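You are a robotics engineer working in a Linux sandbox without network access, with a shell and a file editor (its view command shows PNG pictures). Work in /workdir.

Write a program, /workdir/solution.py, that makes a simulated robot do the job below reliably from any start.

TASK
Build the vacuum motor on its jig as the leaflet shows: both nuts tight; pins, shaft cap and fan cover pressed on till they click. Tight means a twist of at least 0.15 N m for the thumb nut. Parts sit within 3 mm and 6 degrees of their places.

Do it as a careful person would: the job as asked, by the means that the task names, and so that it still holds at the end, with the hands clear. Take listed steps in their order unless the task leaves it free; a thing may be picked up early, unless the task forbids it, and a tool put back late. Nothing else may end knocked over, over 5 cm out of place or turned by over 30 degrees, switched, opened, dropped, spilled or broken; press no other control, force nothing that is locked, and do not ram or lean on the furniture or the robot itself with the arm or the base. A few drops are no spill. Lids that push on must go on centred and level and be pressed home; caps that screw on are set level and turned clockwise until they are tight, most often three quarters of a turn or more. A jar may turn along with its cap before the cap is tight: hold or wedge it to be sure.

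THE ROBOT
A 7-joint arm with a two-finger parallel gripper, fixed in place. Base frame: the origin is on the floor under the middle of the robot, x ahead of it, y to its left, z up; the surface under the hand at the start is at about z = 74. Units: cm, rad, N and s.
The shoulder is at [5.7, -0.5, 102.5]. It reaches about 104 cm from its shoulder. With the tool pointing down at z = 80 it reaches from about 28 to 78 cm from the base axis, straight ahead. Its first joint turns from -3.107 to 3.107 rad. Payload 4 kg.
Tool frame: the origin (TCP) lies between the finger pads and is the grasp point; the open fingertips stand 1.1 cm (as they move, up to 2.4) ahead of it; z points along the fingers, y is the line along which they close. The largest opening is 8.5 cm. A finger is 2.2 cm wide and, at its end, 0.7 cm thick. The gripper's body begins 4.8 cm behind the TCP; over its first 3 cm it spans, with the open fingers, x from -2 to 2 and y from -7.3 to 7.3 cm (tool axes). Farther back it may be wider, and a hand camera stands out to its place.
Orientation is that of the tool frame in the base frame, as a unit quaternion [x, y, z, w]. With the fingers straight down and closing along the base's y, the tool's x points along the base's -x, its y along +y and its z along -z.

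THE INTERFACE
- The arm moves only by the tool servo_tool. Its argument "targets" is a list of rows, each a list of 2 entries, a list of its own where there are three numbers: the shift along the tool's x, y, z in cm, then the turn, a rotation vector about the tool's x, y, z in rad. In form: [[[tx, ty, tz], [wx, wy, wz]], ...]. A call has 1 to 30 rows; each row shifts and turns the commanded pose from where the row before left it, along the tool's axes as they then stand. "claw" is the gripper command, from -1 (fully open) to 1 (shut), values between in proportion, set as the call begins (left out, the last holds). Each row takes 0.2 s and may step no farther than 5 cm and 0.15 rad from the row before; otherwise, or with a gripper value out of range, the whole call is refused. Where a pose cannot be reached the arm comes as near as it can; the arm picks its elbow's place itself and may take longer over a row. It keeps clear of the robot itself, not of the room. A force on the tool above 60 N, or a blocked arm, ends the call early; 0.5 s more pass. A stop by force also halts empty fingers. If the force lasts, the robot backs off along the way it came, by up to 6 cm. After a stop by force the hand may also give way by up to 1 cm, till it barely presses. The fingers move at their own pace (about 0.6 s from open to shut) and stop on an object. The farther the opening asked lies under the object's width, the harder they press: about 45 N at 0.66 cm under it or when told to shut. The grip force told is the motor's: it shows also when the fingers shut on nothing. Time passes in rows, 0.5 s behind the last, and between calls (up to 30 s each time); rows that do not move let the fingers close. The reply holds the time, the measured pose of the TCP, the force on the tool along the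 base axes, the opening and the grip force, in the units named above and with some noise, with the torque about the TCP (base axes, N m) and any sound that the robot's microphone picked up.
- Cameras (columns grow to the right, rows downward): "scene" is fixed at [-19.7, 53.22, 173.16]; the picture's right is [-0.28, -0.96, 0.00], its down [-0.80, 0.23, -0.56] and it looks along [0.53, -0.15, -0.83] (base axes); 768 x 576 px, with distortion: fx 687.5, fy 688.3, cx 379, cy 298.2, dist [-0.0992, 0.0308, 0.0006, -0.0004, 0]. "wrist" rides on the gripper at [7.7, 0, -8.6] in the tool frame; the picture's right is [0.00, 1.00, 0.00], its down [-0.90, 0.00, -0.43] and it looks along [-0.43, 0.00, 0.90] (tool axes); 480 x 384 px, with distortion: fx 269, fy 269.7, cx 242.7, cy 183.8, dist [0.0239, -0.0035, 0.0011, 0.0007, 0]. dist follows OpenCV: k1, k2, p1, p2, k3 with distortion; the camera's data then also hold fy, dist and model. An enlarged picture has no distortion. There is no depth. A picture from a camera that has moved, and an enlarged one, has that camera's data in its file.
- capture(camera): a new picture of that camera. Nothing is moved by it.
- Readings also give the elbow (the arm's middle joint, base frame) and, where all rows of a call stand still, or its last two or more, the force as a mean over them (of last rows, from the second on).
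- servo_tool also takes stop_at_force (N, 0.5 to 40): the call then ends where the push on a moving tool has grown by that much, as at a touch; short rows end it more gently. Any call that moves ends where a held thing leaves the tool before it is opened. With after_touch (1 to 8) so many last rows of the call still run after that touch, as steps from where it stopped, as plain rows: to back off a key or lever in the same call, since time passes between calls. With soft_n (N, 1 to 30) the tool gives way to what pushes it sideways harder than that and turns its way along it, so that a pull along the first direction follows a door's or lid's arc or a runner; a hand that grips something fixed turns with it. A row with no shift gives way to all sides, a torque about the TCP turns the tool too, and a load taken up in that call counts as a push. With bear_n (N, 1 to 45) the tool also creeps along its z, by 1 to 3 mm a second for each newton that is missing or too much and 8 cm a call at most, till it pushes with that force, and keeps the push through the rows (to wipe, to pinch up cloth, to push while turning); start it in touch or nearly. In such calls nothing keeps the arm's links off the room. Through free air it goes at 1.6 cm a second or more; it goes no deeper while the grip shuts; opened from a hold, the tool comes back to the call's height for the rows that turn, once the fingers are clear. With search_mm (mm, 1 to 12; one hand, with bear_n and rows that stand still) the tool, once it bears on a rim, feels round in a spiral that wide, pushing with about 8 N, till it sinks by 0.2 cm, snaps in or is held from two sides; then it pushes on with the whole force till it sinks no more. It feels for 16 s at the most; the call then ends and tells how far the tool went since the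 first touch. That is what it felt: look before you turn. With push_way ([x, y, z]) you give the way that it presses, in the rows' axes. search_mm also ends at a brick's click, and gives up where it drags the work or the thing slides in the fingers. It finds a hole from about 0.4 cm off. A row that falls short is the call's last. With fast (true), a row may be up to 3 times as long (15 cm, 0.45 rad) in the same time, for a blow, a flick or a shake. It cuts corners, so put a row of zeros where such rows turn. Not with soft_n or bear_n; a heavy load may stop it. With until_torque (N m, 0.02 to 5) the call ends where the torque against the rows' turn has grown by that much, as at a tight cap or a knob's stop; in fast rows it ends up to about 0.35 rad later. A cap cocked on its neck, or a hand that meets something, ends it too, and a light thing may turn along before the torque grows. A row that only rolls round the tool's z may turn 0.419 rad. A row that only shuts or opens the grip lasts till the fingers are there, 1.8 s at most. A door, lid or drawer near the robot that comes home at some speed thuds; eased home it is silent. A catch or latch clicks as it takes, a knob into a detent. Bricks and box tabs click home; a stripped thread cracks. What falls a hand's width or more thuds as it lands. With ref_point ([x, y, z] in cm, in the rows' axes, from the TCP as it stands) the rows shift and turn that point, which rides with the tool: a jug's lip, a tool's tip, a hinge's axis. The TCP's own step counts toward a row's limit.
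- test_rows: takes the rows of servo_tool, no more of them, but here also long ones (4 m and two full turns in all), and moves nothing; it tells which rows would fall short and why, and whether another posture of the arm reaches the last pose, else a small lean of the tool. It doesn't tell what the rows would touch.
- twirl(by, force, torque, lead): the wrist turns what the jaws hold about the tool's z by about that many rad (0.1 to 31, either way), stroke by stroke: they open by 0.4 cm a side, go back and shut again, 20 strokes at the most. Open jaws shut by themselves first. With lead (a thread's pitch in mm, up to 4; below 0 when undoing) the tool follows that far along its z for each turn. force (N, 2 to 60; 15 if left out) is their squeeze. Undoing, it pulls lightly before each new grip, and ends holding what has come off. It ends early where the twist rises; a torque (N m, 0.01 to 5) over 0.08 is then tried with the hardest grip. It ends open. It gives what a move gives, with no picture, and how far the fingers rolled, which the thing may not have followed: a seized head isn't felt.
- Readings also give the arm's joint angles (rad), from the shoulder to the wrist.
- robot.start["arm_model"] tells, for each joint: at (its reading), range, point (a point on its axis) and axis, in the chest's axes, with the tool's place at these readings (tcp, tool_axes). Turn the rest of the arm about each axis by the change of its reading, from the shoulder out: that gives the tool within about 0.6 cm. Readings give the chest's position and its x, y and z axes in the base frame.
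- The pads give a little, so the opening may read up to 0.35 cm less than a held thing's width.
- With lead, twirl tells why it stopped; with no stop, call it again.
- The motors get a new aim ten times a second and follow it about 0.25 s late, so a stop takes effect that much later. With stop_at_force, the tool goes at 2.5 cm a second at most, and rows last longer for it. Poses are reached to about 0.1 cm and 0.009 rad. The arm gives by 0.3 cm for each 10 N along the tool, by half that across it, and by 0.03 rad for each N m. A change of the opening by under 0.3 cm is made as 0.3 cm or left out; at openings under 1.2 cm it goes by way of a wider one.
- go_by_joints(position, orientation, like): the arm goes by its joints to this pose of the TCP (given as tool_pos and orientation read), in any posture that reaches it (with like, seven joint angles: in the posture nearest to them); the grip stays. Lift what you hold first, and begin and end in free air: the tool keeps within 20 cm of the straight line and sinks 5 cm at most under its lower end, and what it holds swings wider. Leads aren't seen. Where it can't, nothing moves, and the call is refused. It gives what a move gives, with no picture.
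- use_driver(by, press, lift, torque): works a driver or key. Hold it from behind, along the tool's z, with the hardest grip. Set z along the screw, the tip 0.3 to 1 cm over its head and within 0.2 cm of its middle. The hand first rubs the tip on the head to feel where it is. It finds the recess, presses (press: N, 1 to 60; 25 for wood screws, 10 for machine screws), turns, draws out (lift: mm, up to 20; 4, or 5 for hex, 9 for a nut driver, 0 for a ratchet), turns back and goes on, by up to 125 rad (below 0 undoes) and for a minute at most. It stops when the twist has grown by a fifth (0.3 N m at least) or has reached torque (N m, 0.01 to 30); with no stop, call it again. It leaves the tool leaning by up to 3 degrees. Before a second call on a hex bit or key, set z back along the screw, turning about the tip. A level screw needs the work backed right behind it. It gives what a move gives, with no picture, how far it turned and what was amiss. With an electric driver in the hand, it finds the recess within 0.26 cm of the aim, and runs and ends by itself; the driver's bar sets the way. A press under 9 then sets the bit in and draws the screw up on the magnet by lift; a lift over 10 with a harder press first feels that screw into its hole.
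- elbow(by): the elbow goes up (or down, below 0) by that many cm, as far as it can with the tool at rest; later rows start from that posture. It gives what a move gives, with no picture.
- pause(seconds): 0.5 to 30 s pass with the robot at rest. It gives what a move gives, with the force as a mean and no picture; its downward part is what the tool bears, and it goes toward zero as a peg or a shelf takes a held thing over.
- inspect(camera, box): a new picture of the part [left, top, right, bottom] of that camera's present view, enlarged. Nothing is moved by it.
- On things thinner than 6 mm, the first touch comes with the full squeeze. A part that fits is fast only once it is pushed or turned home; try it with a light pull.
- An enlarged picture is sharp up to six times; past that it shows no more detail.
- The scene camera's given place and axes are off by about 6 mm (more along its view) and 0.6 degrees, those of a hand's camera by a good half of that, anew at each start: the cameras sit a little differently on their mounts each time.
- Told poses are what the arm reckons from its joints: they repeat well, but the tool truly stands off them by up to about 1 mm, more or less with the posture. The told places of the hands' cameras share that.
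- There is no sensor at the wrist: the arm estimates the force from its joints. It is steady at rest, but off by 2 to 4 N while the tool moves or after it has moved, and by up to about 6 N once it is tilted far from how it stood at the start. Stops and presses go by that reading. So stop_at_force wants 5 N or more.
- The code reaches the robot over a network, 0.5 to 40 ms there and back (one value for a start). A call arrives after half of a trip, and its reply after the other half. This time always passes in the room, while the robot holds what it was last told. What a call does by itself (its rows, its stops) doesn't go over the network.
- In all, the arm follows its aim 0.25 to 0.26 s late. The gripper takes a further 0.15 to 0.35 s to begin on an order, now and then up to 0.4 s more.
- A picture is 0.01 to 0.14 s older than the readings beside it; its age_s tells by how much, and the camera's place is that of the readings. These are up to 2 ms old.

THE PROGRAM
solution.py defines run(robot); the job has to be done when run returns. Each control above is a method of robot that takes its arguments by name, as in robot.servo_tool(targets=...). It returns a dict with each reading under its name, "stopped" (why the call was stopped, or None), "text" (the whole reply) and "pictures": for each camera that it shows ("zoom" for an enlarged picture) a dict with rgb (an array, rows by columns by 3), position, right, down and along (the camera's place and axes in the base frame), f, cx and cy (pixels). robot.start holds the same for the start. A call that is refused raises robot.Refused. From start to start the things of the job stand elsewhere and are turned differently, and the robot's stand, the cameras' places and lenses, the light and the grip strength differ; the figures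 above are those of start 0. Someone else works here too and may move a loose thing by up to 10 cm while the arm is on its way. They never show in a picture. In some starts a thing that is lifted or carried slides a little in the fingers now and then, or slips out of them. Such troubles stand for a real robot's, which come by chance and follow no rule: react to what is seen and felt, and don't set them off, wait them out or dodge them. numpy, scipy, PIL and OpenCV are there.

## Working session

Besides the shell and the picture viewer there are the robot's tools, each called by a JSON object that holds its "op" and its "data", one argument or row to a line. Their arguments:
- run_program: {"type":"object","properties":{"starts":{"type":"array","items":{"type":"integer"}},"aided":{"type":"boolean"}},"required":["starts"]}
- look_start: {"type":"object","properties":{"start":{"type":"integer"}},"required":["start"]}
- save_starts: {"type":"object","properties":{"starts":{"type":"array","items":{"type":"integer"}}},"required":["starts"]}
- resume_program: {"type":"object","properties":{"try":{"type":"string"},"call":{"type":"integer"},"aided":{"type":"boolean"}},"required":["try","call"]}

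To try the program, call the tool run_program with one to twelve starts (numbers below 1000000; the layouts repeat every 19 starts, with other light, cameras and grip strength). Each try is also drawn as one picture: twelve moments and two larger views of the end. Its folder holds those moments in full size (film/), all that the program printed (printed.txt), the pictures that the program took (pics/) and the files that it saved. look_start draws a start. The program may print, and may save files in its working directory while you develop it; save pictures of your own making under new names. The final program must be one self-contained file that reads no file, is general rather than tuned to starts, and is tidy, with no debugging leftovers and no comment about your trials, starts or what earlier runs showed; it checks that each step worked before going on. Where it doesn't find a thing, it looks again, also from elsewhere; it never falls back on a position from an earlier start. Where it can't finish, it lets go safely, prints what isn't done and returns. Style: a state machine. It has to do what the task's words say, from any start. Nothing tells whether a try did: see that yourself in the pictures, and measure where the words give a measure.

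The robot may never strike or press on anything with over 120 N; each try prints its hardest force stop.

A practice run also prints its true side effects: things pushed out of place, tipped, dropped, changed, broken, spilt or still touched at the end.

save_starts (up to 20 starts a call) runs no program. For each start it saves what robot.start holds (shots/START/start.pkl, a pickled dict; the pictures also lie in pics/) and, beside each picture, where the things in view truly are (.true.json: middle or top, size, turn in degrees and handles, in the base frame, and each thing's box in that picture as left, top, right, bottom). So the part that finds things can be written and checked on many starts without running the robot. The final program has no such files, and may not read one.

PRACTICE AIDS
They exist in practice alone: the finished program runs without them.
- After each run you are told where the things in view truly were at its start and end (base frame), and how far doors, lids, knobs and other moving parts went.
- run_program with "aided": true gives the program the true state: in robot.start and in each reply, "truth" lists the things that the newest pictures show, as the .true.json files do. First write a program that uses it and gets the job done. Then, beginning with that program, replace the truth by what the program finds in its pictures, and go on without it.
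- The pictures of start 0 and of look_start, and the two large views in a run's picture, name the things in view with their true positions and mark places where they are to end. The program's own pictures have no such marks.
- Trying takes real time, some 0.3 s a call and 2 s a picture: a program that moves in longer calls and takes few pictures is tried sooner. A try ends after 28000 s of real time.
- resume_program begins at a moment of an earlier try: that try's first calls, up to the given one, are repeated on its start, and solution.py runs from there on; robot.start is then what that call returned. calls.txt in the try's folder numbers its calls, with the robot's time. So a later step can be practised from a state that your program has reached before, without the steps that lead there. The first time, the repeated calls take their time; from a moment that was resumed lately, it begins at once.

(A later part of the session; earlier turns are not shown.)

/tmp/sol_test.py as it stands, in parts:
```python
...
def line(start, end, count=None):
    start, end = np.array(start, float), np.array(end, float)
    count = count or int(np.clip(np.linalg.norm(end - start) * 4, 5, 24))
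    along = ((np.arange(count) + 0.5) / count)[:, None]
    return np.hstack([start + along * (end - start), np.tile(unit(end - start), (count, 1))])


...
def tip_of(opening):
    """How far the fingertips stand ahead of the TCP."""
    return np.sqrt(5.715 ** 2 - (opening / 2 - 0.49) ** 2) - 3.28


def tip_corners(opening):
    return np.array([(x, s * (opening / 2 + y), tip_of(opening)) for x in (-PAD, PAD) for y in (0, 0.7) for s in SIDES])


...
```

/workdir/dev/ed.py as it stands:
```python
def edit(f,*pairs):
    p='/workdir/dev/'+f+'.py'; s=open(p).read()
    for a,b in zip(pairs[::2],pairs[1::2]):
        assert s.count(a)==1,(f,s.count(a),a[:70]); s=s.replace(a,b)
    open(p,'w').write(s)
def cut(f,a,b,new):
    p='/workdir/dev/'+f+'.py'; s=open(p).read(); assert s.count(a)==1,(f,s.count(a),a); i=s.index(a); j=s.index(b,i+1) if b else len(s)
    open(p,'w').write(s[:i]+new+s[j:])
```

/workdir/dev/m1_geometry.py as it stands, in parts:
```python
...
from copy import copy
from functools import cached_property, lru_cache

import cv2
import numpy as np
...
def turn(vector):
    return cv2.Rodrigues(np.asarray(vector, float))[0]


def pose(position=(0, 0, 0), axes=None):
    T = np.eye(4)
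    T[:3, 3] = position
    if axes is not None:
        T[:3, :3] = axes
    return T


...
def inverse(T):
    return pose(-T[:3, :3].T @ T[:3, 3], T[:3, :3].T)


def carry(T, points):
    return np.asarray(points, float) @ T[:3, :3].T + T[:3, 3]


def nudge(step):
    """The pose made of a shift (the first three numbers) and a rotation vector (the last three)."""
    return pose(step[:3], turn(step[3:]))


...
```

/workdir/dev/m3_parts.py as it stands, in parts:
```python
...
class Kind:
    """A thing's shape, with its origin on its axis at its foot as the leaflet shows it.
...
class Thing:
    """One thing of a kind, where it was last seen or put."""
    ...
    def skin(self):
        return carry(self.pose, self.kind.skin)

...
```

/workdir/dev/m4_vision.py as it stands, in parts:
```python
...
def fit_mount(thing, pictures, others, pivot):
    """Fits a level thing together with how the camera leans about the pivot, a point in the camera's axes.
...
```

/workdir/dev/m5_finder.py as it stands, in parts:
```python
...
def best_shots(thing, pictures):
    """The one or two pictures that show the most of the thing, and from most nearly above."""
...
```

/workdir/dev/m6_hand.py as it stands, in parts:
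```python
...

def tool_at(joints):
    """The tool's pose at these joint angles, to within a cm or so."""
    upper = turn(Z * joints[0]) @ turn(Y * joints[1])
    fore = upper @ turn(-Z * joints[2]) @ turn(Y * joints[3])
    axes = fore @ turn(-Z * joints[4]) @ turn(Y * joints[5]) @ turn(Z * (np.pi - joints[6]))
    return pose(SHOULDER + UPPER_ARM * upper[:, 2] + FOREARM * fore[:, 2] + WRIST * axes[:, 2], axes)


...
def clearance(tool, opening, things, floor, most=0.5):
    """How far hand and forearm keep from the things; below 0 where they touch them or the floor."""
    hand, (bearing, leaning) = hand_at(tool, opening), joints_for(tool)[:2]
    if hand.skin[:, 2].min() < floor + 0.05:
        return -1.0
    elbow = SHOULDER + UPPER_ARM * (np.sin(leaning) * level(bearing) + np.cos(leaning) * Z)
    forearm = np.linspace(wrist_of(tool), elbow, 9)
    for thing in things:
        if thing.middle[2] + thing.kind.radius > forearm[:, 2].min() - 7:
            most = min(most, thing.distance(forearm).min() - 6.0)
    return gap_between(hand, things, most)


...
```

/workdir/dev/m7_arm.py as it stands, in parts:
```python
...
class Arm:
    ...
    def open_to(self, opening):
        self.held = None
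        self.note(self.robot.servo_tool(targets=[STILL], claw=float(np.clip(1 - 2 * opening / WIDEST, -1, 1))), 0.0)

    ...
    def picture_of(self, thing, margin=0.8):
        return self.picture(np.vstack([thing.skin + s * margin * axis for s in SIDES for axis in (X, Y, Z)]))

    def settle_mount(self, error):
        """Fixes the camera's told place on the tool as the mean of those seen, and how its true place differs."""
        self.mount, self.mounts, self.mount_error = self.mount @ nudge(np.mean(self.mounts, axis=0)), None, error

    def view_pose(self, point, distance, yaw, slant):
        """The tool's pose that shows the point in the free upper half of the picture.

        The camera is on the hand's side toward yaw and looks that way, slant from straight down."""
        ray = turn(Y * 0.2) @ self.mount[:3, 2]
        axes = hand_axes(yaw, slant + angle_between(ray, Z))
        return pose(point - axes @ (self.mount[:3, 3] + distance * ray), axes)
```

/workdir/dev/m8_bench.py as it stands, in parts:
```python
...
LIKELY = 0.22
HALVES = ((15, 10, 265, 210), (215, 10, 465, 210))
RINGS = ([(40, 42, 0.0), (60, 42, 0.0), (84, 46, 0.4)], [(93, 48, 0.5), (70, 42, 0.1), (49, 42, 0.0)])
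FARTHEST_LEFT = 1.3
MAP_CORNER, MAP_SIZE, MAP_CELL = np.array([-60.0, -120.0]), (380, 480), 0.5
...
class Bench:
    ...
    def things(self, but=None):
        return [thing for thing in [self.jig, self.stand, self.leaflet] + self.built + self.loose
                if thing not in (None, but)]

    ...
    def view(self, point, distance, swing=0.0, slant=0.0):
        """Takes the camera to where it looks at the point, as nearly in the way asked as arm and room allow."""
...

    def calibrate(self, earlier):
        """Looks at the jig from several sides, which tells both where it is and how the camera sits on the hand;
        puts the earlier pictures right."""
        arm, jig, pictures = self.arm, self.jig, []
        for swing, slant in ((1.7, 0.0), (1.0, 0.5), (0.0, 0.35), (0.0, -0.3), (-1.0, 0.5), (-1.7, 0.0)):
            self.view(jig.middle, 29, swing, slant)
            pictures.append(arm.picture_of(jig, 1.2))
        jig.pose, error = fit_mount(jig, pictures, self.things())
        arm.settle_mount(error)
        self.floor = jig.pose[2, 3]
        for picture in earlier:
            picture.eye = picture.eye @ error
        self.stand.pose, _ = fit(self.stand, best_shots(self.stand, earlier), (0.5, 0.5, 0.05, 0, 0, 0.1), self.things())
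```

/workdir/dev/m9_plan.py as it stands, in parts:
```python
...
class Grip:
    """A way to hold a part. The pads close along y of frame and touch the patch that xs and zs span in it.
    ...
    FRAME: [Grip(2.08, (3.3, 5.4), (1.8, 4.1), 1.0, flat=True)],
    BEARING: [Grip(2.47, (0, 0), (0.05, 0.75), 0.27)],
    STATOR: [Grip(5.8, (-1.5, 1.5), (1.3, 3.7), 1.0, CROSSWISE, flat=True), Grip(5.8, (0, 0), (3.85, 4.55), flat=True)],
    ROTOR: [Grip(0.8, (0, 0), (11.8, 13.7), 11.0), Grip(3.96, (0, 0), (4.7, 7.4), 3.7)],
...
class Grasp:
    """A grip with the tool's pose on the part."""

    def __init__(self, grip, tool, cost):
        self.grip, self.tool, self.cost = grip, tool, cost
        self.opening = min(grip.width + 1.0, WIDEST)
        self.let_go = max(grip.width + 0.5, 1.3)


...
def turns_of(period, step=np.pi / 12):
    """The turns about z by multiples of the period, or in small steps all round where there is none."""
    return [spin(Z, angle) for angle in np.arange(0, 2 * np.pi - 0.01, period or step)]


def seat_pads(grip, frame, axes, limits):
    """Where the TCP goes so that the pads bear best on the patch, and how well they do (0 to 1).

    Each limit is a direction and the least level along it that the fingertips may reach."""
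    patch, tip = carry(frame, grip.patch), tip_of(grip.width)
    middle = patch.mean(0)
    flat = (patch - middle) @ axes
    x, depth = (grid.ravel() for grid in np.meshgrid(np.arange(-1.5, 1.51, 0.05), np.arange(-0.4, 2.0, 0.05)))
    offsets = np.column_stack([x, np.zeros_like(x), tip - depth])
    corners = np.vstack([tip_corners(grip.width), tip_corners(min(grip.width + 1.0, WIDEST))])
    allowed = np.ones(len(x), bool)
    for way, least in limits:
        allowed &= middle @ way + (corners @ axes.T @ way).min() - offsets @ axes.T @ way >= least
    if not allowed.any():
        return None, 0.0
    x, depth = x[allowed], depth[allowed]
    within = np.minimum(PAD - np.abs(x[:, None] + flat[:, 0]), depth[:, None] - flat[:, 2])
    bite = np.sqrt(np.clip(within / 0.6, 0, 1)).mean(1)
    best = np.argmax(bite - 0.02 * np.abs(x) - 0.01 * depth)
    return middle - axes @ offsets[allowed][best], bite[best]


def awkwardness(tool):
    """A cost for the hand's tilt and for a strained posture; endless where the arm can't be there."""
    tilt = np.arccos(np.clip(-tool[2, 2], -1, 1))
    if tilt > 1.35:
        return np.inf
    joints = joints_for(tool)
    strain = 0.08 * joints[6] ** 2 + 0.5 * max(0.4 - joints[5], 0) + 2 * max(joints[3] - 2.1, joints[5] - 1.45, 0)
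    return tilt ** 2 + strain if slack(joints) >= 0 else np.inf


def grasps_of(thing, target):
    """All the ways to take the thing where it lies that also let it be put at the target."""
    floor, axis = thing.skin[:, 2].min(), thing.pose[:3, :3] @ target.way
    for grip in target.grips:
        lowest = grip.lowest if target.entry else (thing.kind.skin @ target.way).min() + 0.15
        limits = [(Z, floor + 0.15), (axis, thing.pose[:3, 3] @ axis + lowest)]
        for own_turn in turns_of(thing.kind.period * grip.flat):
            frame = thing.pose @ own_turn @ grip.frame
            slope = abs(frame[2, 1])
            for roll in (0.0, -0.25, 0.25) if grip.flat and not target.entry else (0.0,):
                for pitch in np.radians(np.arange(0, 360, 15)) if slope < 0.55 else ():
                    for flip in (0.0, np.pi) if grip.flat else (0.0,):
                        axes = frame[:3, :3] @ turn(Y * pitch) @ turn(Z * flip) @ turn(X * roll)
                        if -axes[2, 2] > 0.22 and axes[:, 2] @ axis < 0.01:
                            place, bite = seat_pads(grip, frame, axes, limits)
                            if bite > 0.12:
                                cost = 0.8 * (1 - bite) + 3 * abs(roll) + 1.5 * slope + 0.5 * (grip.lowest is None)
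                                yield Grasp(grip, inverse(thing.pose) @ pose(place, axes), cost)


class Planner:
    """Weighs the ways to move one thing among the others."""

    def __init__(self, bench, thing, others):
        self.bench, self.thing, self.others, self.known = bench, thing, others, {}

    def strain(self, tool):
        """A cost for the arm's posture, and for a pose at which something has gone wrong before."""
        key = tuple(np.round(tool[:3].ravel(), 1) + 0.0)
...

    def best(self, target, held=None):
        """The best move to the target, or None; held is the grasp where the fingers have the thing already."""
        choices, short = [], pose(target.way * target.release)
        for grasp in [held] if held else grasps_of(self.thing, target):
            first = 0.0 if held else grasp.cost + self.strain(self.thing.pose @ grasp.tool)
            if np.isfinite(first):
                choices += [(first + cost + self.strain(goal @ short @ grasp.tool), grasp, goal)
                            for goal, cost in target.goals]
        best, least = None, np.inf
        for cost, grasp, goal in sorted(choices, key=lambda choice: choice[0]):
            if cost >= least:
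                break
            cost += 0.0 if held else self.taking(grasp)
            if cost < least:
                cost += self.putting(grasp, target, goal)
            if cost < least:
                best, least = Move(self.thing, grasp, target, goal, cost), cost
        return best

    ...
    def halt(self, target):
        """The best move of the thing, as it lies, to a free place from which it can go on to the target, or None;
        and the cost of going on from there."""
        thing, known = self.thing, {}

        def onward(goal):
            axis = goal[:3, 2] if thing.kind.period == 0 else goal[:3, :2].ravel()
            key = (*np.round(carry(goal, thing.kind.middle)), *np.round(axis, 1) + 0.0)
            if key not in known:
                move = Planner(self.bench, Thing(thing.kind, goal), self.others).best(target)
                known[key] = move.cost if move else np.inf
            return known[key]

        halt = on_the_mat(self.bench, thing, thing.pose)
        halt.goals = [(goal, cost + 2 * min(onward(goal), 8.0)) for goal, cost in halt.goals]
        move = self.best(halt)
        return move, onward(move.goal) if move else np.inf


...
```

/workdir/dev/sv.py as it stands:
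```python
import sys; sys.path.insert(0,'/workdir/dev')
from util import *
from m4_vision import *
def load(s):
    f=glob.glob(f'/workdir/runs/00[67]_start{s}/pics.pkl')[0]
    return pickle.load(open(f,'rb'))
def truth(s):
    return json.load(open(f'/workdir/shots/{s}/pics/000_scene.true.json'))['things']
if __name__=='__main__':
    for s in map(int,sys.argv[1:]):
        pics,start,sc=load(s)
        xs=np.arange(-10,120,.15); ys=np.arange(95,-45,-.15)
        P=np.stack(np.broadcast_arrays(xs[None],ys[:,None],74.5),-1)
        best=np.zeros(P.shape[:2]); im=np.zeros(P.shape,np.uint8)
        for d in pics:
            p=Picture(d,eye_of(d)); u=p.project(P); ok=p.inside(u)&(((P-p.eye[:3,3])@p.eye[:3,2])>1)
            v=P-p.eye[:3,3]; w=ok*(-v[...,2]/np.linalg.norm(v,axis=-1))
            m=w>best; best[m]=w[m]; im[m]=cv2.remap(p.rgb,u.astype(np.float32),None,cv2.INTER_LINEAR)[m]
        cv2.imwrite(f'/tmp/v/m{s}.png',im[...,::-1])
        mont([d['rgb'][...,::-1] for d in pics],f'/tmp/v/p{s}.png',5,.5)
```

```bash
cd /workdir; cat dev/mb_job.py
```

```text
from ma_build import *


# ---------------------------------------------------------------- the leaflet's steps

class Step:
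    """One part to build in. place is its pose on the end frame; way, entry and release are those of its Target.

    finish: what makes it fast: "press", "click" (pressed till it clicks) or "screw".
    """

    def __init__(self, name, kind, place, entry, release=0.0, way=Z, finish=None):
        self.name, self.kind, self.place, self.entry, self.release = name, kind, place, entry, release
        self.way, self.finish = way, finish


HALF_TURN = spin(Z, np.pi)
STEPS = [
    Step("end frame", FRAME, shift(), 1.2),
    Step("lower bearing", BEARING, shift(z=0.9), 0.62, 0.45, finish="press"),
    Step("stator", STATOR, shift(z=4.35), 6.6),
    Step("rotor", ROTOR, shift(z=0.5), 8.5),
    Step("first brush holder", HOLDER, shift(*PIN_HOLE, 2.36), 4.2, way=X),
    Step("second brush holder", HOLDER, HALF_TURN @ shift(*PIN_HOLE, 2.36), 4.2, way=X),
    Step("first lock pin", PIN, shift(*PIN_HOLE, 2.66), 1.5, 0.55, finish="click"),
    Step("second lock pin", PIN, shift(*-PIN_HOLE, 2.66), 1.5, 0.55, finish="click"),
    Step("fan bracket", BRACKET, shift(z=8.2), 4.6),
    Step("upper bearing", BEARING, shift(z=10.5), 3.9, 0.5, finish="press"),
    Step("first thumb nut", NUT, shift(*ROD, 10.29), 1.4, 0.2, finish="screw"),
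    Step("second thumb nut", NUT, shift(*-ROD, 10.29), 1.4, 0.2, finish="screw"),
    Step("spacer", SPACER, shift(z=11.3), 3.1),
    Step("impeller", IMPELLER, shift(z=12.3), 2.1),
    Step("collar", COLLAR, shift(z=12.5), 1.9, 1.55),
    Step("shaft cap", CAP, shift(z=13.42), 1.0, 0.45, finish="click"),
    Step("fan cover", COVER, shift(z=10.0), 4.6, 0.3, finish="click"),
    Step("inlet seal", SEAL, shift(z=14.38), 1.1, 0.75, finish="press"),
]
MOST_SETBACKS, MOST_MOVES = 7, 14


class Job:
    """The state machine. Each state is a method that does its part and returns the next state; where something
    goes wrong, it raises Trouble, which leads to the state recover."""

    def __init__(self, robot):
        self.robot, self.arm = robot, Arm(robot)
        self.bench = Bench(self.arm)
        self.worker = Worker(self.arm, self.bench)
        self.todo = list(STEPS)
        self.in_the_way = []
        self.part = self.move = self.lost = self.trouble = None
        self.setbacks = self.moves = self.presses = self.clicks = 0
        self.surveyed = self.tight = False

    def run(self, state):
        while state:
            try:
                state = state()
            except (Trouble, self.robot.Refused) as trouble:
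                print(f"{self.todo[0].name}: {trouble}")
                self.trouble, self.setbacks = trouble, self.setbacks + 1
                state = self.recover if self.setbacks < MOST_SETBACKS + 3 else None
        print("Not done: " + ", ".join(step.name for step in self.todo) if self.todo else "The motor is built.")

    # ------------------------------------------------------------ what the states go by

    @property
    def base(self):
        """The things on which the present move puts its part."""
        if self.move.target.step:
            return self.bench.built or [self.bench.jig]
        return [self.bench.stand]

    def place_of(self, step):
        frame = self.bench.built[0].pose if self.bench.built else self.bench.jig.pose @ shift(z=PLATE_TOP)
        return frame @ step.place

    def target_for(self, part):
        """Where the part goes next: into the work, or first to where it stands the right way up."""
        kind, up = part.kind, part.pose[2, 2]
        if up > 0.8:
            step = next(step for step in self.todo if step.kind is kind)
            goals = [(self.place_of(step) @ own_turn, 0.0) for own_turn in turns_of(kind.period)]
            return Target(goals, GRIPS[kind][:1], step.way, step.entry, step.release, step)
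        if up > -0.5 and kind in (ROTOR, PIN):
            return self.socket(kind)
        return on_the_mat(self.bench, part, UPRIGHT if up > -0.5 else LYING)

    def socket(self, kind):
        """The target of standing the rotor or a pin in the stand, so that it can be taken from above."""
        seats, entry, release = ([(*SOCKET, 0.42)], 2.8, 0.0) if kind is ROTOR else ([(*at, 1.65) for at in PIN_RESTS], 1.5, 0.8)
        seats = [self.bench.stand.pose @ shift(*seat) for seat in seats]
        others = [other for other in self.bench.loose if other is not self.part]
        goals = [(seat @ own_turn, 0.0) for seat in seats for own_turn in turns_of(0.0)
                 if gap_between(Thing(kind, seat), others, 0.2) >= 0.2]
        return Target(goals, GRIPS[kind][1:2], Z, entry, release)

    def hinders(self, part):
        """Whether the part lies where the work will be, or would be hard to take once the work has grown."""
        bench, fixtures = self.bench, [thing for thing in self.bench.things() if thing not in self.bench.loose]
        work = [Thing(step.kind, self.place_of(step)) for step in STEPS]
        before = work[:max(k for k, step in enumerate(STEPS) if step.kind is part.kind)]
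        return bool(before) and (gap_between(part, work, 1.5) < 1.5 or Planner(bench, part, fixtures + before).hardship()
                                 > Planner(bench, part, fixtures).hardship() + 0.6)

    def blocker(self, target):
        """The loose part that most likely keeps the present one from getting to the target."""
        bench, part = self.bench, self.part
        spots = np.array([part.middle] + [goal[:3, 3] for goal, _ in target.goals[:1]])
        near = sorted((other for other in bench.loose if other not in self.in_the_way + [part]),
                      key=lambda other: other.distance(spots).min())[:4]
        for gone in [[other] for other in near] + [near[:2], near]:
            planner = Planner(bench, part, [thing for thing in bench.things(but=part) if thing not in gone])
            if gone and (planner.best(target) or np.isfinite(planner.halt(target)[1])):
                return gone[0]
        raise Trouble(f"there is no way to move the {part.kind.name}")

    def lose(self, part):
        self.lost = part
        self.bench.lose(part)
        return self.search

    # ------------------------------------------------------------ the states

    def survey(self):
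        """Finds the fixtures and the parts, and measures the camera against the jig."""
        bench, pictures = self.bench, []
        for offset in (0.0, 0.23):
            overview = self.arm.overview()
            if bench.leaflet is None:
                bench.find_leaflet(overview)
            bench.map_table(pictures + [overview])
            pictures += bench.sweep(offset)
            if not bench.find_fixtures(pictures):
                continue
            if self.arm.mounts is not None:
                bench.calibrate(pictures)
            bench.find_missing(pictures)
            if bench.leaflet and not bench.missing:
                break
        if not bench.find_fixtures(pictures):
            raise Trouble("the jig and its stand don't show")
        bench.map_table(pictures)
        self.in_the_way, self.surveyed = [part for part in bench.loose if self.hinders(part)], True
        return self.choose

    def choose(self):
        """Settles which part is handled next."""
        bench, self.move = self.bench, None
        if not self.todo:
            return None
        self.in_the_way = [part for part in self.in_the_way if part in bench.loose]
        place = self.place_of(self.todo[0])
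        parts = self.in_the_way[-1:] or [part for part in bench.loose if part.kind is self.todo[0].kind]
        if not parts:
            return self.search
        self.part = self.part if self.part in parts else min(parts, key=lambda part: apart(part.pose, place))
        return self.locate

    def locate(self):
        if self.worker.locate(self.part):
            return self.plan
        self.bench.ghosts.append(self.part)
        return self.lose(self.part)

    def search(self):
        """Looks for a part that has gone: round where it was last, from several sides, then all over the bench."""
        bench, lost, self.lost = self.bench, self.lost, None
        kind = lost.kind if lost else self.todo[0].kind
        point, count = lost and np.append(lost.middle[:2], bench.floor), bench.missing.count(kind)
        looks = [(bench.look_round, point, *way) for way in ((0.0, 0.0), (1.5, 0.2), (-1.5, 0.2))] if lost else []
        for look, *how in looks + [(bench.sweep, 0.16 * (self.setbacks % 3))]:
            known = list(bench.loose)
            bench.review(look(*how))
            if not bench.built:
                self.in_the_way += [part for part in bench.loose if part not in known and self.hinders(part)]
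            if bench.missing.count(kind) < count:
                return self.choose
        bench.ghosts.clear()
        raise Trouble(f"the {kind.name} doesn't show anywhere")

    def plan(self):
        """Plans the part's next move: straight on, by way of a handier place, or after a neighbour has made room."""
        part, self.moves = self.part, self.moves + 1
        if self.moves > MOST_MOVES + 3 * len(self.bench.loose) * (not self.bench.built):
            return self.give_up
        planner, target = Planner(self.bench, part, self.bench.things(but=part)), self.target_for(part)
        move = None if part in self.in_the_way else planner.best(target)
        if move is None or move.cost > (1.8 if target.step else 3.0 if target.entry else 4.0):
            halt, onward = planner.halt(target)
            if part in self.in_the_way or onward + 1.2 < (move.cost if move else np.inf):
                move = halt
        if move is None:
            self.in_the_way.append(self.blocker(target))
            return self.choose
        self.move, self.presses, self.tight, self.clicks = move, 0, False, self.arm.clicks
        return self.grasp

    def grasp(self):
        move = self.move
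        self.worker.take(self.part, move.grasp)
        height, aside, _ = offsets(self.part.pose, move.goal, move.target.way)
        if move.target.step and aside < 0.3 and -0.5 < height < move.target.entry - 0.3:
            return self.insert
        self.worker.lift()
        return self.carry

    def carry(self):
        """Takes the part over its goal, and looks there at both."""
        arm, bench, worker = self.arm, self.bench, self.worker
        for _ in range(3):
            move = self.move
            bench.travel(worker.tool_for(move.target, move.goal, move.target.entry + 2.0))
            borne, slid = worker.look_in_hand(self.part)
            if borne < LIKELY:
                raise Trouble(f"the {self.part.kind.name} doesn't show as it was taken")
            if not slid:
                break
            held = Grasp(move.grasp.grip, inverse(self.part.pose) @ arm.pose, 0.0)
            other = Planner(bench, self.part, bench.things(but=self.part)).best(move.target, held)
            if other is None:
                raise Trouble(f"the {self.part.kind.name} has slid too far in the fingers")
            move.grasp, move.goal = held, other.goal
        if move.target.entry:
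            move.sighted = worker.sight(self.base, [arm.picture(Assembly(self.base).skin)])
        return self.insert

    def insert(self):
        move = self.move
        if not self.worker.insert(move.target, move.sighted @ move.goal):
            raise Trouble(f"the {self.part.kind.name} doesn't go in" if move.target.entry else "the place isn't free")
        return self.release

    def release(self):
        step = self.move.target.step
        if step and step.finish == "screw":
            self.tight = self.worker.screw()
            self.arm.rise(5.0)
        else:
            self.worker.let_go(self.move.grasp)
        if self.move.target.entry:
            return self.check
        self.part.pose = self.move.goal
        if self.part in self.in_the_way:
            self.in_the_way.remove(self.part)
        return self.choose

    def check(self):
        """Looks at how the part sits, and goes on, presses it, or takes it up again."""
        part, move, step = self.part, self.move, self.move.target.step
        motion, place = self.worker.examine(part, move.goal, move.target, self.base)
        if place is None:
            self.setbacks += 1
            return self.lose(part)
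        part.pose = inverse(motion) @ place
        if not step:
            part.pose = place
            return self.plan
        height, aside, tilt = offsets(part.pose, move.goal, step.way)
        self.follow(motion)
        if aside > 0.25 or tilt > 0.09:
            raise Trouble(f"the {part.kind.name} sits askew")
        if step.finish in ("press", "click"):
            silent = step.finish == "click" and self.arm.clicks == self.clicks
            if self.presses < 3 and (not self.presses or silent or height > 0.2):
                return self.press
        if height > 0.28 or (step.finish == "screw" and not self.tight):
            raise Trouble(f"the {part.kind.name} isn't home")
        return self.accept

    def follow(self, motion):
        """Takes over how far the work has shifted and turned within its play on the jig."""
        if self.bench.built:
            motion = shift(*motion[:2, 3]) @ spin(Z, heading(motion[:3, 0]))
            for thing in self.bench.built + [self.part]:
                thing.pose = motion @ thing.pose
            self.move.goal = motion @ self.move.goal

    def press(self):
        self.presses += 1
        self.worker.press(self.part, self.move.goal, self.todo[0].finish == "click")
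        return self.check

    def accept(self):
        bench, part, step = self.bench, self.part, self.todo.pop(0)
        off = inverse(self.move.goal) @ part.pose
        part.pose = self.move.goal @ (UPRIGHT if bench.built else shift(*off[:2, 3]) @ spin(Z, heading(off[:3, 0])))
        bench.loose.remove(part)
        bench.built.append(part)
        bench.shunned.clear()
        self.setbacks = self.moves = 0
        print(f"{step.name}: done")
        return self.choose

    def recover(self):
        """Gets the hand clear after a setback, and settles where to go on from."""
        arm, move, part = self.arm, self.move, self.part
        if move and not isinstance(self.trouble, Dropped):
            self.bench.shunned.append(arm.pose)
        if arm.held:
            height, aside, _ = offsets(part.pose, move.goal, move.target.way)
            if aside < 1.5 and height < move.target.entry + 1.0:
                arm.move(pose(move.goal[:3, :3] @ move.target.way * (move.target.entry + 1.5 - height)) @ arm.aim, 1.0, 1.0)
            again = move.target.entry and self.setbacks % 3 and self.setbacks < MOST_SETBACKS
            return self.carry if again else self.put_down
        arm.rise(4.0)
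        if self.setbacks >= MOST_SETBACKS:
            return self.give_up
        if not self.surveyed:
            return self.survey
        if isinstance(self.trouble, Dropped):
            self.bench.ghosts.clear()
            near = move.target.step and offsets(part.pose, move.goal, Z)[1] < 6
            return self.check if near else self.lose(part)
        return self.choose

    def put_down(self):
        """Sets the held part down where it can be taken afresh; where no such place can be reached, straight down."""
        bench, part = self.bench, self.part
        held = Grasp(self.move.grasp.grip, inverse(part.pose) @ self.arm.pose, 0.0)
        targets = ([self.socket(part.kind)] if part.kind in (ROTOR, PIN) else []) + [
            on_the_mat(bench, part, rest @ own_turn) for rest in part.kind.rests[:2]
            for own_turn in (turns_of(0.0, np.pi / 6) if abs(rest[2, 2]) < 0.5 else [UPRIGHT])]
        moves = [move for target in targets if (move := Planner(bench, part, bench.things(but=part)).best(target, held))]
        if moves and self.setbacks <= MOST_SETBACKS:
            move = self.move = min(moves, key=lambda move: move.cost)
            bench.travel(self.worker.tool_for(move.target, move.goal, move.target.entry + 2.0))
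            self.worker.insert(move.target, move.goal)
        else:
            self.arm.feel(-Z * (self.arm.pose[2, 3] - bench.floor), 8)
        self.worker.let_go(held)
        return self.give_up if self.setbacks >= MOST_SETBACKS else self.choose

    def give_up(self):
        self.arm.rise(6.0)
        return None


def run(robot):
    job = Job(robot)
    job.run(job.survey)
```

```bash
cd /workdir; cat dev/dbg.py dev/use.sh dev/build.py dev/ed.py dev/fake.py dev/tp3.py dev/mkb.py; cat dev/sm.py dev/lg.sh; nproc; free -g
```

```text
"""development hooks: logging, pickling, drawing"""
import sys,os,time,pickle,copyreg,json
sys.path.insert(0,'/workdir/dev')
import m3_parts as P3, m4_vision as V, m6_hand as H
from m8_bench import *
np.set_printoptions(suppress=True,precision=3,linewidth=200)
KINDS={k.name:k for k in vars(P3).values() if isinstance(k,Kind)}
def _kind(n,o=None): return KINDS[n] if o is None else hand_kind(o)
def _red(k):
    if k.name=='hand': return _kind,('hand',round(float(2*(k.solids[1].middle[1]-k.solids[1].half[1])),1))
    if k is not KINDS[k.name]: return _trace,(k.name,k.edges)
    return _kind,(k.name,)
def _trace(n,e):
    k=Kind.__new__(Kind); k.__dict__.update(KINDS[n].__dict__); k.edges=e; k.barrels=[]; return k
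Kind.__copy__=lambda k:_trace(k.name,k.edges)
copyreg.pickle(Kind,_red)
def _pic(d,eye,hand): return Picture(d,eye,hand)
copyreg.pickle(Picture,lambda p:(_pic,({'rgb':p.rgb,'f':p.f,'cx':p.centre[0],'cy':p.centre[1]},p.eye,p.hand)))
def log(*a):
    with open('log.txt','a') as f: print(*a,file=f)
def overlay(p,things,others=(),gamma=.8,col=(255,0,255)):
    im=np.ascontiguousarray((255*(p.rgb[...,::-1]/255.)**gamma).astype(np.uint8))
    for t in things:
        E=shown_edges(t,p,others)
        for u in p.project(carry(t.pose,E[:,:3])): cv2.circle(im,(int(round(u[0]*8)),int(round(u[1]*8))),8,col,-1,cv2.LINE_AA,3)
    return im
def pstr(T): return '%s yaw %.1f tilt %.1f'%(T[:3,3].round(3),np.degrees(heading(T[:3,0])),np.degrees(angle_between(T[:3,2],Z)))
NAMES={FRAME:'end frame',STATOR:'wound stator',ROTOR:'wound rotor',BRACKET:'fan bracket',SPACER:'shaft spacer',IMPELLER:'fan impeller',COLLAR:'flanged collar',SEAL:'inlet seal',BEARING:'motor bearing',HOLDER:'brush holder',CAP:'shaft cap',COVER:'fan cover',PIN:'lock pin',NUT:'thumb nut'}
class Spy:
    """logs every call"""
    def __init__(s,robot,n=0): s.r=robot; s.n=n; s.start=robot.start; s.Refused=robot.Refused
    def __getattr__(s,name):
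        f=getattr(s.r,name)
        def g(**k):
            try: r=f(**k)
            except Exception as e:
                log('#%d+'%s.n,name,'REFUSED',e,{a:np.round(b,2).tolist() for a,b in k.items() if a!='targets'}); raise
            s.n+=1
            if name not in('inspect','capture'):
                o={a:(np.round(b,2).tolist() if not isinstance(b,(bool,str)) else b) for a,b in k.items() if a not in('targets','orientation','position')}
                known=('stopped','text','time','tool_pos','orientation','wrist_force','wrist_torque','opening','grip_force','joint angles','elbow','pictures','truth','stops so far','mean force','chest position','chest axes',"joints allow a turn about the tool's z of")
                if 'tool_pos' in r:
                    log('#%d'%s.n,name[:5],len(k.get('targets',[])),o or '','t',r['time'],r['tool_pos'],'F',r['wrist_force'],'o',r['opening'],'q',np.round(r['joint angles'],1).tolist() if r['stopped'] or name[0]=='g' else '',r['stopped'] or '',{a:b for a,b in r.items() if a not in known} or '')
                else: log('#%d'%s.n,name,r['text'])
                if name=='twirl' or 'bear_n' in k: log('   TEXT',' / '.join(l for l in r['text'].split('\n') if not l.startswith(('time','tool_pos','orientation','joint','elbow','chest','opening'))))
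            return r
        return g
import ma_build as MA, m8_bench as MB, mb_job as MJ, gzip, traceback
from mb_job import *
Assembly.name='work'
def _step(n): return [s for s in STEPS if s.name==n][0]
copyreg.pickle(Step,lambda s:(_step,(s.name,)))
def _grip(n,k): return GRIPS[KINDS[n]][k]
copyreg.pickle(Grip,lambda g:(_grip,[(k.name,v.index(g)) for k,v in GRIPS.items() if g in v][0]))
def _jpic(j,f,c,eye,hand): return Picture({'rgb':cv2.imdecode(j,1),'f':f,'cx':c[0],'cy':c[1]},eye,hand)
copyreg.pickle(Picture,lambda p:(_jpic,(cv2.imencode('.jpg',p.rgb,[1,96,cv2.IMWRITE_JPEG_SAMPLING_FACTOR,cv2.IMWRITE_JPEG_SAMPLING_FACTOR_444])[1],p.f,p.centre,p.eye,p.hand)))
_fit=V.fit; SHOT=[0]; SPY=[None]; JOB=[None]
def spyfit(thing,pictures,spread,others=(),about=None,**k):
    r=_fit(thing,pictures,spread,others,about,**k); SHOT[0]+=1; n='f%04d_%03d'%(SPY[0].n if SPY[0] else 0,SHOT[0]%1000)
    ab=pose(thing.middle) if about is None else about; who=sys._getframe(1).f_code.co_name
    log('FIT',n,who,thing.kind.name,'step',step_of(inverse(ab)@r[0]@inverse(thing.pose)@ab),'borne %.2f'%r[1],pstr(r[0]))
    os.makedirs('fits',exist_ok=True)
    pickle.dump((thing,pictures,spread,others,about,r),open('fits/%s.pkl'%n,'wb'))
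    return r
def save(job,name):
    arm=job.arm; r=arm.robot; arm.robot=job.robot=None; lens=arm.lens; arm.lens=dict(lens,rgb=np.zeros((384,480,0),np.uint8)); rep=arm.reply; arm.reply={k:v for k,v in rep.items() if k!='pictures'}
    os.makedirs('states',exist_ok=True)
    pickle.dump((job,r.n,name),gzip.open('states/%04d_%s.pkl'%(r.n,name),'wb',1)); arm.robot=job.robot=r; arm.lens=lens; arm.reply=rep
def load(f): return pickle.load(gzip.open(f,'rb'))
STATES='survey choose locate search plan grasp carry insert release check press accept recover put_down give_up'.split()
def hook():
    MA.fit=spyfit
    def wrap_state(name):
        f=getattr(Job,name)
        def g(job):
            t=time.process_time()
            log('STATE',name,'#%d'%job.robot.n,'[%s]'%(job.todo[0].name if job.todo else ''),job.part and job.part.kind.name,str(job.trouble) if name=='recover' else '')
            if name not in('survey','locate','accept','release'): save(job,name)
            r=f(job); m=job.move
            if name=='plan' and r==job.grasp:
                T=m.thing.pose@m.grasp.tool; G=m.goal@m.grasp.tool
                log('PLAN',m.thing.kind.name,'->',m.target.step.name if m.target.step else 'socket' if m.target.entry else 'mat','cost %.2f'%m.cost,'w %.2f'%m.grasp.grip.width,'tilts %.0f %.0f'%tuple(np.degrees(np.arccos(-A[2,2].clip(-1,1))) for A in (T,G)),m.thing.middle.round(1),m.goal[:3,3].round(1),'cpu %.1f'%(time.process_time()-t))
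            if name=='survey':
                b=job.bench; log('SURVEY jig',pstr(b.jig.pose),'err',step_of(job.arm.mount_error),'missing',[k.name for k in b.missing],'way',[p.kind.name for p in job.in_the_way],'leaf',b.leaflet and pstr(b.leaflet.pose),'cpu %.1f'%(time.process_time()-t))
            if name=='check' and job.part in job.bench.loose: log('CHECK',m.target.step.name if m.target.step else 'stand','h %.2f aside %.2f tilt %.3f'%offsets(job.part.pose,m.goal,m.target.way),r.__name__)
            if name=='insert': log('INSERTED h %.2f aside %.2f tilt %.3f'%offsets(job.part.pose,m.sighted@m.goal,m.target.way))
            return r
        g.__name__=name; setattr(Job,name,g)
    for n in STATES: wrap_state(n)
    fm=Bench.find_missing
    def find_missing(b,pictures,*a,**k):
        os.makedirs('fits',exist_ok=True); pickle.dump((pictures,b.things(),b.missing,b.floor),open('fits/find%04d.pkl'%SPY[0].n,'wb')); old=list(b.loose); t=time.process_time()
        fm(b,pictures,*a,**k); log('FOUND',[(t.kind.name,t.middle.round(1).tolist(),round(t.pose[2,2],1)) for t in b.loose if t not in old][:4],'missing',[k.name for k in b.missing],'cpu %.1f'%(time.process_time()-t))
    Bench.find_missing=find_missing
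    MJ.print=lambda *a:log('SAY',*a)
def start(robot,resume=None,until=None):
    hook()
    if resume:
        job,n,name=load(resume); job.robot=job.arm.robot=SPY[0]=Spy(robot,n)
    else:
        SPY[0]=Spy(robot); job=Job(SPY[0]); name='survey'
    if until:
        acc=Job.accept
        def accept(j):
            r=acc(j); return None if len(j.bench.built)>=until else r
        Job.accept=accept
    try: job.run(getattr(job,name))
    except Exception: log('CRASH',traceback.format_exc()); raise
#!/bin/bash
# use.sh "args to dbg.start"
cat > /workdir/solution.py <<EOT
import sys; sys.path.insert(0,'/workdir/dev')
import dbg
def run(robot): dbg.start(robot${1:+,$1})
EOT
import re,sys
MODS='m1_geometry m2_shapes m3_parts m4_vision m5_finder m6_hand m7_arm m8_bench m9_plan ma_build mb_job'.split()
parts=[re.sub(r'^from m\w+ import \*\n+','',open('/workdir/dev/%s.py'%m).read()).rstrip()+'\n' for m in MODS]
open(sys.argv[1] if len(sys.argv)>1 else '/workdir/solution.py','w').write('\n\n'.join(parts))
def edit(f,*pairs):
    p='/workdir/dev/'+f+'.py'; s=open(p).read()
    for a,b in zip(pairs[::2],pairs[1::2]):
        assert s.count(a)==1,(f,s.count(a),a[:70]); s=s.replace(a,b)
    open(p,'w').write(s)
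def cut(f,a,b,new):
    p='/workdir/dev/'+f+'.py'; s=open(p).read(); assert s.count(a)==1,(f,s.count(a),a); i=s.index(a); j=s.index(b,i+1) if b else len(s)
    open(p,'w').write(s[:i]+new+s[j:])
from dbg import *
class FakeRobot:
    Refused=RuntimeError
    def __init__(s,n=0): s.start=pickle.load(open(f'/workdir/shots/{n}/start.pkl','rb'))
from dbg import *
w,n=pickle.load(open('/workdir/runs/024_start0/state_s14_639.pkl','rb')); b=w.bench; arm=w.arm
th=[t for t in b.loose if t.kind is CAP][0]; print(pstr(th.pose),th.pose[:3,2])
up=on_the_mat(b,th,UPRIGHT); up.grips=up.grips[:1]
t=time.time(); print(plan_move(th,up,b.things(but=th),b.floor),time.time()-t)
m=plan_halt(b,th,up); print(time.time()-t, m.cost,m.goal.round(2),m.grasp.tool.round(2))
th.pose=m.goal; up=on_the_mat(b,th,UPRIGHT); m=plan_move(th,up,b.things(but=th),b.floor); print(time.time()-t, m.cost,m.goal.round(2),m.grasp.tool.round(2),m.grasp.cost)
from fake import *
import sv
from tf import report
for s in map(int,sys.argv[1:]):
    pics,start,sc=sv.load(s); P=[Picture(d,eye_of(d)) for d in pics]
    b=Bench(Arm(FakeRobot(s))); b.find_fixtures(P); b.find_missing(P); b.map_table(P); report(b,s); sys.stdout.flush()
    b.arm=None; pickle.dump(b,open(f'benches/{s}.pkl','wb'))
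"""sm.py NNN [start] [-v]: compact summary of runs"""
import sys,glob,re
v='-v' in sys.argv; a=[x for x in sys.argv[1:] if x!='-v']
for d in sorted(glob.glob('/workdir/runs/%s_start%s'%(a[0],a[1] if len(a)>1 else '*'))):
    try: L=open(d+'/log.txt').read().split('\n')
    except FileNotFoundError: print(d,'no log'); continue
    t=[re.search(r' t ([0-9.]+) ',l) for l in L if l.startswith('#')]; t=[x.group(1) for x in t if x]
    done=[l for l in L if l.startswith('SAY') and l.endswith(': done')]
    print('==',d.split('/')[-1],'done',len(done),'t',t[-1] if t else 0)
    call='0'
    for i,l in enumerate(L):
        if l.startswith('#'): call=l.split()[0]
        if l.startswith('CRASH'): print('\n'.join(L[i:i+30][-14:]))
        elif l.startswith('SAY') and not l.endswith(': done'): print(call,l[4:110])
        elif l.startswith('SURVEY'): print(re.sub(' +',' ',l[:330]) if v else re.sub(' +',' ',l[l.index('missing'):].split('leaf')[0]))
        elif l.startswith('STATE search'): print(call,'search',l.split('[')[1])
        elif l.startswith('PLAN') and (v or '-> mat' in l and 'shaft cap' not in l): print(call,re.sub(' +',' ',l[5:]))
        elif v and l.startswith(('CHECK','FOUND')): print(call,l[:200])
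        elif l.startswith('#') and re.search('REFUSED|short|blocked|above|limit|thud|crack',l): print(re.sub(' +',' ',l[:12]+' '+l[l.find(' t '):])[:260])
#!/bin/bash
# compact log of a run
f=$(ls -d /workdir/runs/${1}* | tail -1)/log.txt
grep -v -E "^   TEXT|^#[0-9]+ servo [0-9]+  t .* q   $|claw|go_by 0.*\]  $|_force': 1[25]\}.* q   $|^SAVED" $f | sed -E "s/ q +$//; s/stopped in row ([0-9]+): the force on the tool changed.*/TOUCH row \1/; s/\{'stop_at_force': ([0-9]+)\}/saf\1/; s/ t [0-9.]+ / /; s/'push_way': [^]]*\]//; s/ +/ /g" | cut -c1-${2:-220}
2
               total        used        free      shared  buff/cache   available
Mem:               3           0           3           0           0           3
Swap:              0           0           0
```

```bash
cd /workdir/dev; cat > /tmp/e1.py <<'EOF'
from ed import *
edit('m6_hand','''def tool_at(joints):''','''OPEN_FINGERS = Kind(
    "open fingers",
    [Box((-1.05, 1.05), (s * 4.33, s * 4.9), (-2.65, 1.0)) for s in SIDES],
    [line((x, s * y, 0.35), (x, s * y, z), 16)
     for x, y, z in ((PAD, 4.95, -2.45), (PAD, 4.42, -2.45), (-PAD, 4.28, -2.25)) for s in SIDES]
    + [line((-0.5, s * 4.28, 1.05), (0.5, s * 4.28, 1.05), 8) for s in SIDES]
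    + [line((PAD, s * 4.53, -2.7), (PAD, s * 4.93, -2.7), 8) for s in SIDES])
BETWEEN_PADS = np.array([0.0, 0.0, -0.5])


def tool_at(joints):''',
'''    if hand.skin[:, 2].min() < floor + 0.05:''','''    if hand.skin[:, 2].min() < floor - 0.03:''')
cut('m7_arm','    def settle_mount','    def view_pose','''    def settle_mount(self, pictures):
        """Fixes the camera's told place on the tool as the mean of those seen, and measures by pictures of the open
        fingers how its true place differs."""
        self.mount, self.mounts = self.mount @ nudge(np.mean(self.mounts, axis=0)), None
        fingers, about = Thing(OPEN_FINGERS, np.eye(4)), pose(BETWEEN_PADS, self.mount[:3, :3])
        for picture in pictures:
            picture.eye, picture.hand = self.mount, None
        for spread in ((0.4, 0.4, 0.4, 0, 0, 0.01), (0.1, 0.1, 0.2, 0, 0, 0.01)):
            fingers.pose, _ = fit(fingers, pictures, spread, about=about)
        self.mount_error = inverse(fingers.pose @ self.mount) @ self.mount

''')
cut('m8_bench','    def calibrate',None,'''    def calibrate(self, earlier):
        """Looks at the fingers, and at the jig from several sides, which tells both where the jig is and how the
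        camera sits on the hand; puts the earlier pictures right."""
        arm, jig, pictures, fingers = self.arm, self.jig, [], []
        arm.open_to(WIDEST)
        for swing, slant in ((1.7, 0.0), (1.0, 0.5), (0.0, 0.35), (0.0, -0.3), (-1.0, 0.5), (-1.7, 0.0)):
            self.view(jig.middle, 29, swing, slant)
            pictures.append(arm.picture_of(jig, 1.2))
            if slant <= 0:
                fingers.append(arm.picture(box=FINGERS_BOX))
        arm.settle_mount(fingers)
        for picture in pictures:
            picture.eye = picture.eye @ arm.mount_error
        pivot = carry(inverse(arm.mount @ arm.mount_error), BETWEEN_PADS)
        jig.pose, lean = fit_mount(jig, pictures, self.things(), pivot)
        arm.mount_error, self.floor = arm.mount_error @ lean, jig.pose[2, 3]
        for picture in earlier:
            picture.eye = picture.eye @ arm.mount_error
        self.stand.pose, _ = fit(self.stand, best_shots(self.stand, earlier), (0.5, 0.5, 0.05, 0, 0, 0.1), self.things())
''')
edit('m8_bench','''HALVES = ((15, 10, 265, 210), (215, 10, 465, 210))
''','''HALVES = ((15, 10, 265, 210), (215, 10, 465, 210))
FINGERS_BOX = (60, 180, 420, 384)
''')
# planner
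edit('m9_plan','''[Grip(2.47, (0, 0), (0.05, 0.75), 0.27)]''','''[Grip(2.47, (0, 0), (0.05, 0.75), 0.05)]''',
'''CROSSWISE, flat=True), Grip(5.8, (0, 0), (3.85, 4.55), flat=True)],''','''CROSSWISE, flat=True), Grip(6.45, (0, 0), (3.85, 4.55), flat=True)],''',
'''    """A grip with the tool's pose on the part."""

    def __init__(self, grip, tool, cost):
        self.grip, self.tool, self.cost = grip, tool, cost
        self.opening = min(grip.width + 1.0, WIDEST)
''','''    """A grip with the tool's pose on the part; the fingers come to it by spare wider than the part."""

    def __init__(self, grip, tool, cost, spare=1.0):
        self.grip, self.tool, self.cost = grip, tool, cost
        self.opening = min(grip.width + spare, WIDEST)
''')
cut('m9_plan','def seat_pads','def awkwardness','''def pad_seats(grip, frame, axes, limits, cramped):
    """Where the TCP goes so that the pads bear best on the patch, and how well they do (0 to 1); with cramped, the
    best for each of several shifts to the side.

    Each limit is a direction and the least level along it that the fingertips may reach."""
    patch, tip = carry(frame, grip.patch), tip_of(grip.width)
    middle = patch.mean(0)
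    flat = (patch - middle) @ axes
    x, depth = (grid.ravel() for grid in np.meshgrid(np.arange(-1.5, 1.51, 0.05), np.arange(-0.4, 2.0, 0.05)))
    offsets = np.column_stack([x, np.zeros_like(x), tip - depth])
    corners = np.vstack([tip_corners(grip.width), tip_corners(min(grip.width + 1.0, WIDEST))])
    allowed = np.ones(len(x), bool)
    for way, least in limits:
        allowed &= middle @ way + (corners @ axes.T @ way).min() - offsets @ axes.T @ way >= least
    x, depth, offsets = x[allowed], depth[allowed], offsets[allowed]
    within = np.minimum(PAD - np.abs(x[:, None] + flat[:, 0]), depth[:, None] - flat[:, 2])
    bite = np.sqrt(np.clip(within / 0.6, 0, 1)).mean(1)
    merit = bite - 0.02 * np.abs(x) - 0.01 * depth
    for aim in (-1.0, -0.75, -0.5, 0.0, 0.5, 0.75, 1.0) if cramped else (None,):
        if len(merit):
            best = np.argmax(merit - np.abs(x - aim) * 10 if cramped else merit)
            if bite[best] > 0.12:
                yield middle - axes @ offsets[best], bite[best]


''')
cut('m9_plan','def grasps_of','class Planner','''def grip_axes(thing, target):
    """The grips of the target, each with its frame on the thing, the hand's axes and a cost."""
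    axis = thing.pose[:3, :3] @ target.way
    for grip in target.grips:
        rolls = (0.0, -0.25, 0.25) if grip.flat and not target.entry else (0.0,)
        for own_turn in turns_of(thing.kind.period * grip.flat):
            frame = thing.pose @ own_turn @ grip.frame
            slope = abs(frame[2, 1])
            pitches = np.radians(np.arange(0, 360, 15)) if slope < 0.55 else ()
            for roll, pitch, flip in product(rolls, pitches, (0.0, np.pi) if grip.flat else (0.0,)):
                axes = frame[:3, :3] @ turn(Y * pitch) @ turn(Z * flip) @ turn(X * roll)
                if -axes[2, 2] > 0.22 and axes[:, 2] @ axis < 0.01:
                    yield grip, frame, axes, 3 * abs(roll) + 1.5 * slope + 0.5 * (grip.lowest is None)


def grasps_of(thing, target, cramped=False):
    """All the ways to take the thing where it lies that also let it be put at the target; with cramped, also those
    that hold it off the pads' middle or come to it with less to spare."""
    floor, axis = thing.skin[:, 2].min(), thing.pose[:3, :3] @ target.way
    for grip, frame, axes, cost in grip_axes(thing, target):
        lowest = grip.lowest if target.entry else (thing.kind.skin @ target.way).min() + 0.1
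        limits = [(Z, floor + 0.08), (axis, thing.pose[:3, 3] @ axis + lowest)]
        for place, bite in pad_seats(grip, frame, axes, limits, cramped):
            for spare in (1.0, 0.5) if cramped else (1.0,):
                yield Grasp(grip, inverse(thing.pose) @ pose(place, axes), cost + 0.8 * (1 - bite) + 1 - spare, spare)


''')
edit('m9_plan','''    def best(self, target, held=None):''','''    def best(self, target, held=None, cramped=False):''',
'''else grasps_of(self.thing, target):''','''else grasps_of(self.thing, target, cramped):''',
'''        move = self.best(halt)
''','''        move = self.best(halt) or self.best(halt, cramped=True)
''')
edit('m1_geometry','''from functools import cached_property, lru_cache
''','''from functools import cached_property, lru_cache
from itertools import product
''')
EOF
./py /tmp/e1.py; cat py; ls benches; sed -n 1,40p tf.py
```

```text
#!/bin/bash
PYTHONPATH=/workdir/dev:$PYTHONPATH exec python "$@"
0.pkl
1.pkl
10.pkl
11.pkl
12.pkl
13.pkl
14.pkl
15.pkl
16.pkl
17.pkl
18.pkl
2.pkl
3.pkl
4.pkl
5.pkl
6.pkl
7.pkl
8.pkl
9.pkl
from fake import *
import glob
from sv import truth
def report(b,s):
    tr=truth(s); out=[]
    for th in b.loose:
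        tt=[np.array(x['centre']) for x in tr if x['name']==NAMES.get(th.kind)]
        d=min([np.linalg.norm(th.middle-c) for c in tt]+[99])
        if d>.7: out.append('%s%s'%(th.kind.name,th.middle.round(1)))
    print(s,'odd',out,'missing',[k.name for k in b.missing],'leaf',b.leaflet and carry(inverse(b.jig.pose),b.leaflet.pose[:3,3]).round(1),b.leaflet and np.degrees(heading(b.leaflet.pose[:3,0])).round())
if __name__=='__main__':
  for s in map(int,sys.argv[1:]):
    P=pickle.load(open(sorted(glob.glob(f'/workdir/runs/*_start{s}/sweep.pkl'))[-1],'rb'))
    b=Bench(Arm(FakeRobot(s))); t=time.time()
    b.find_fixtures(P); b.find_missing(P); b.map_table(P); print(time.time()-t); report(b,s)
```

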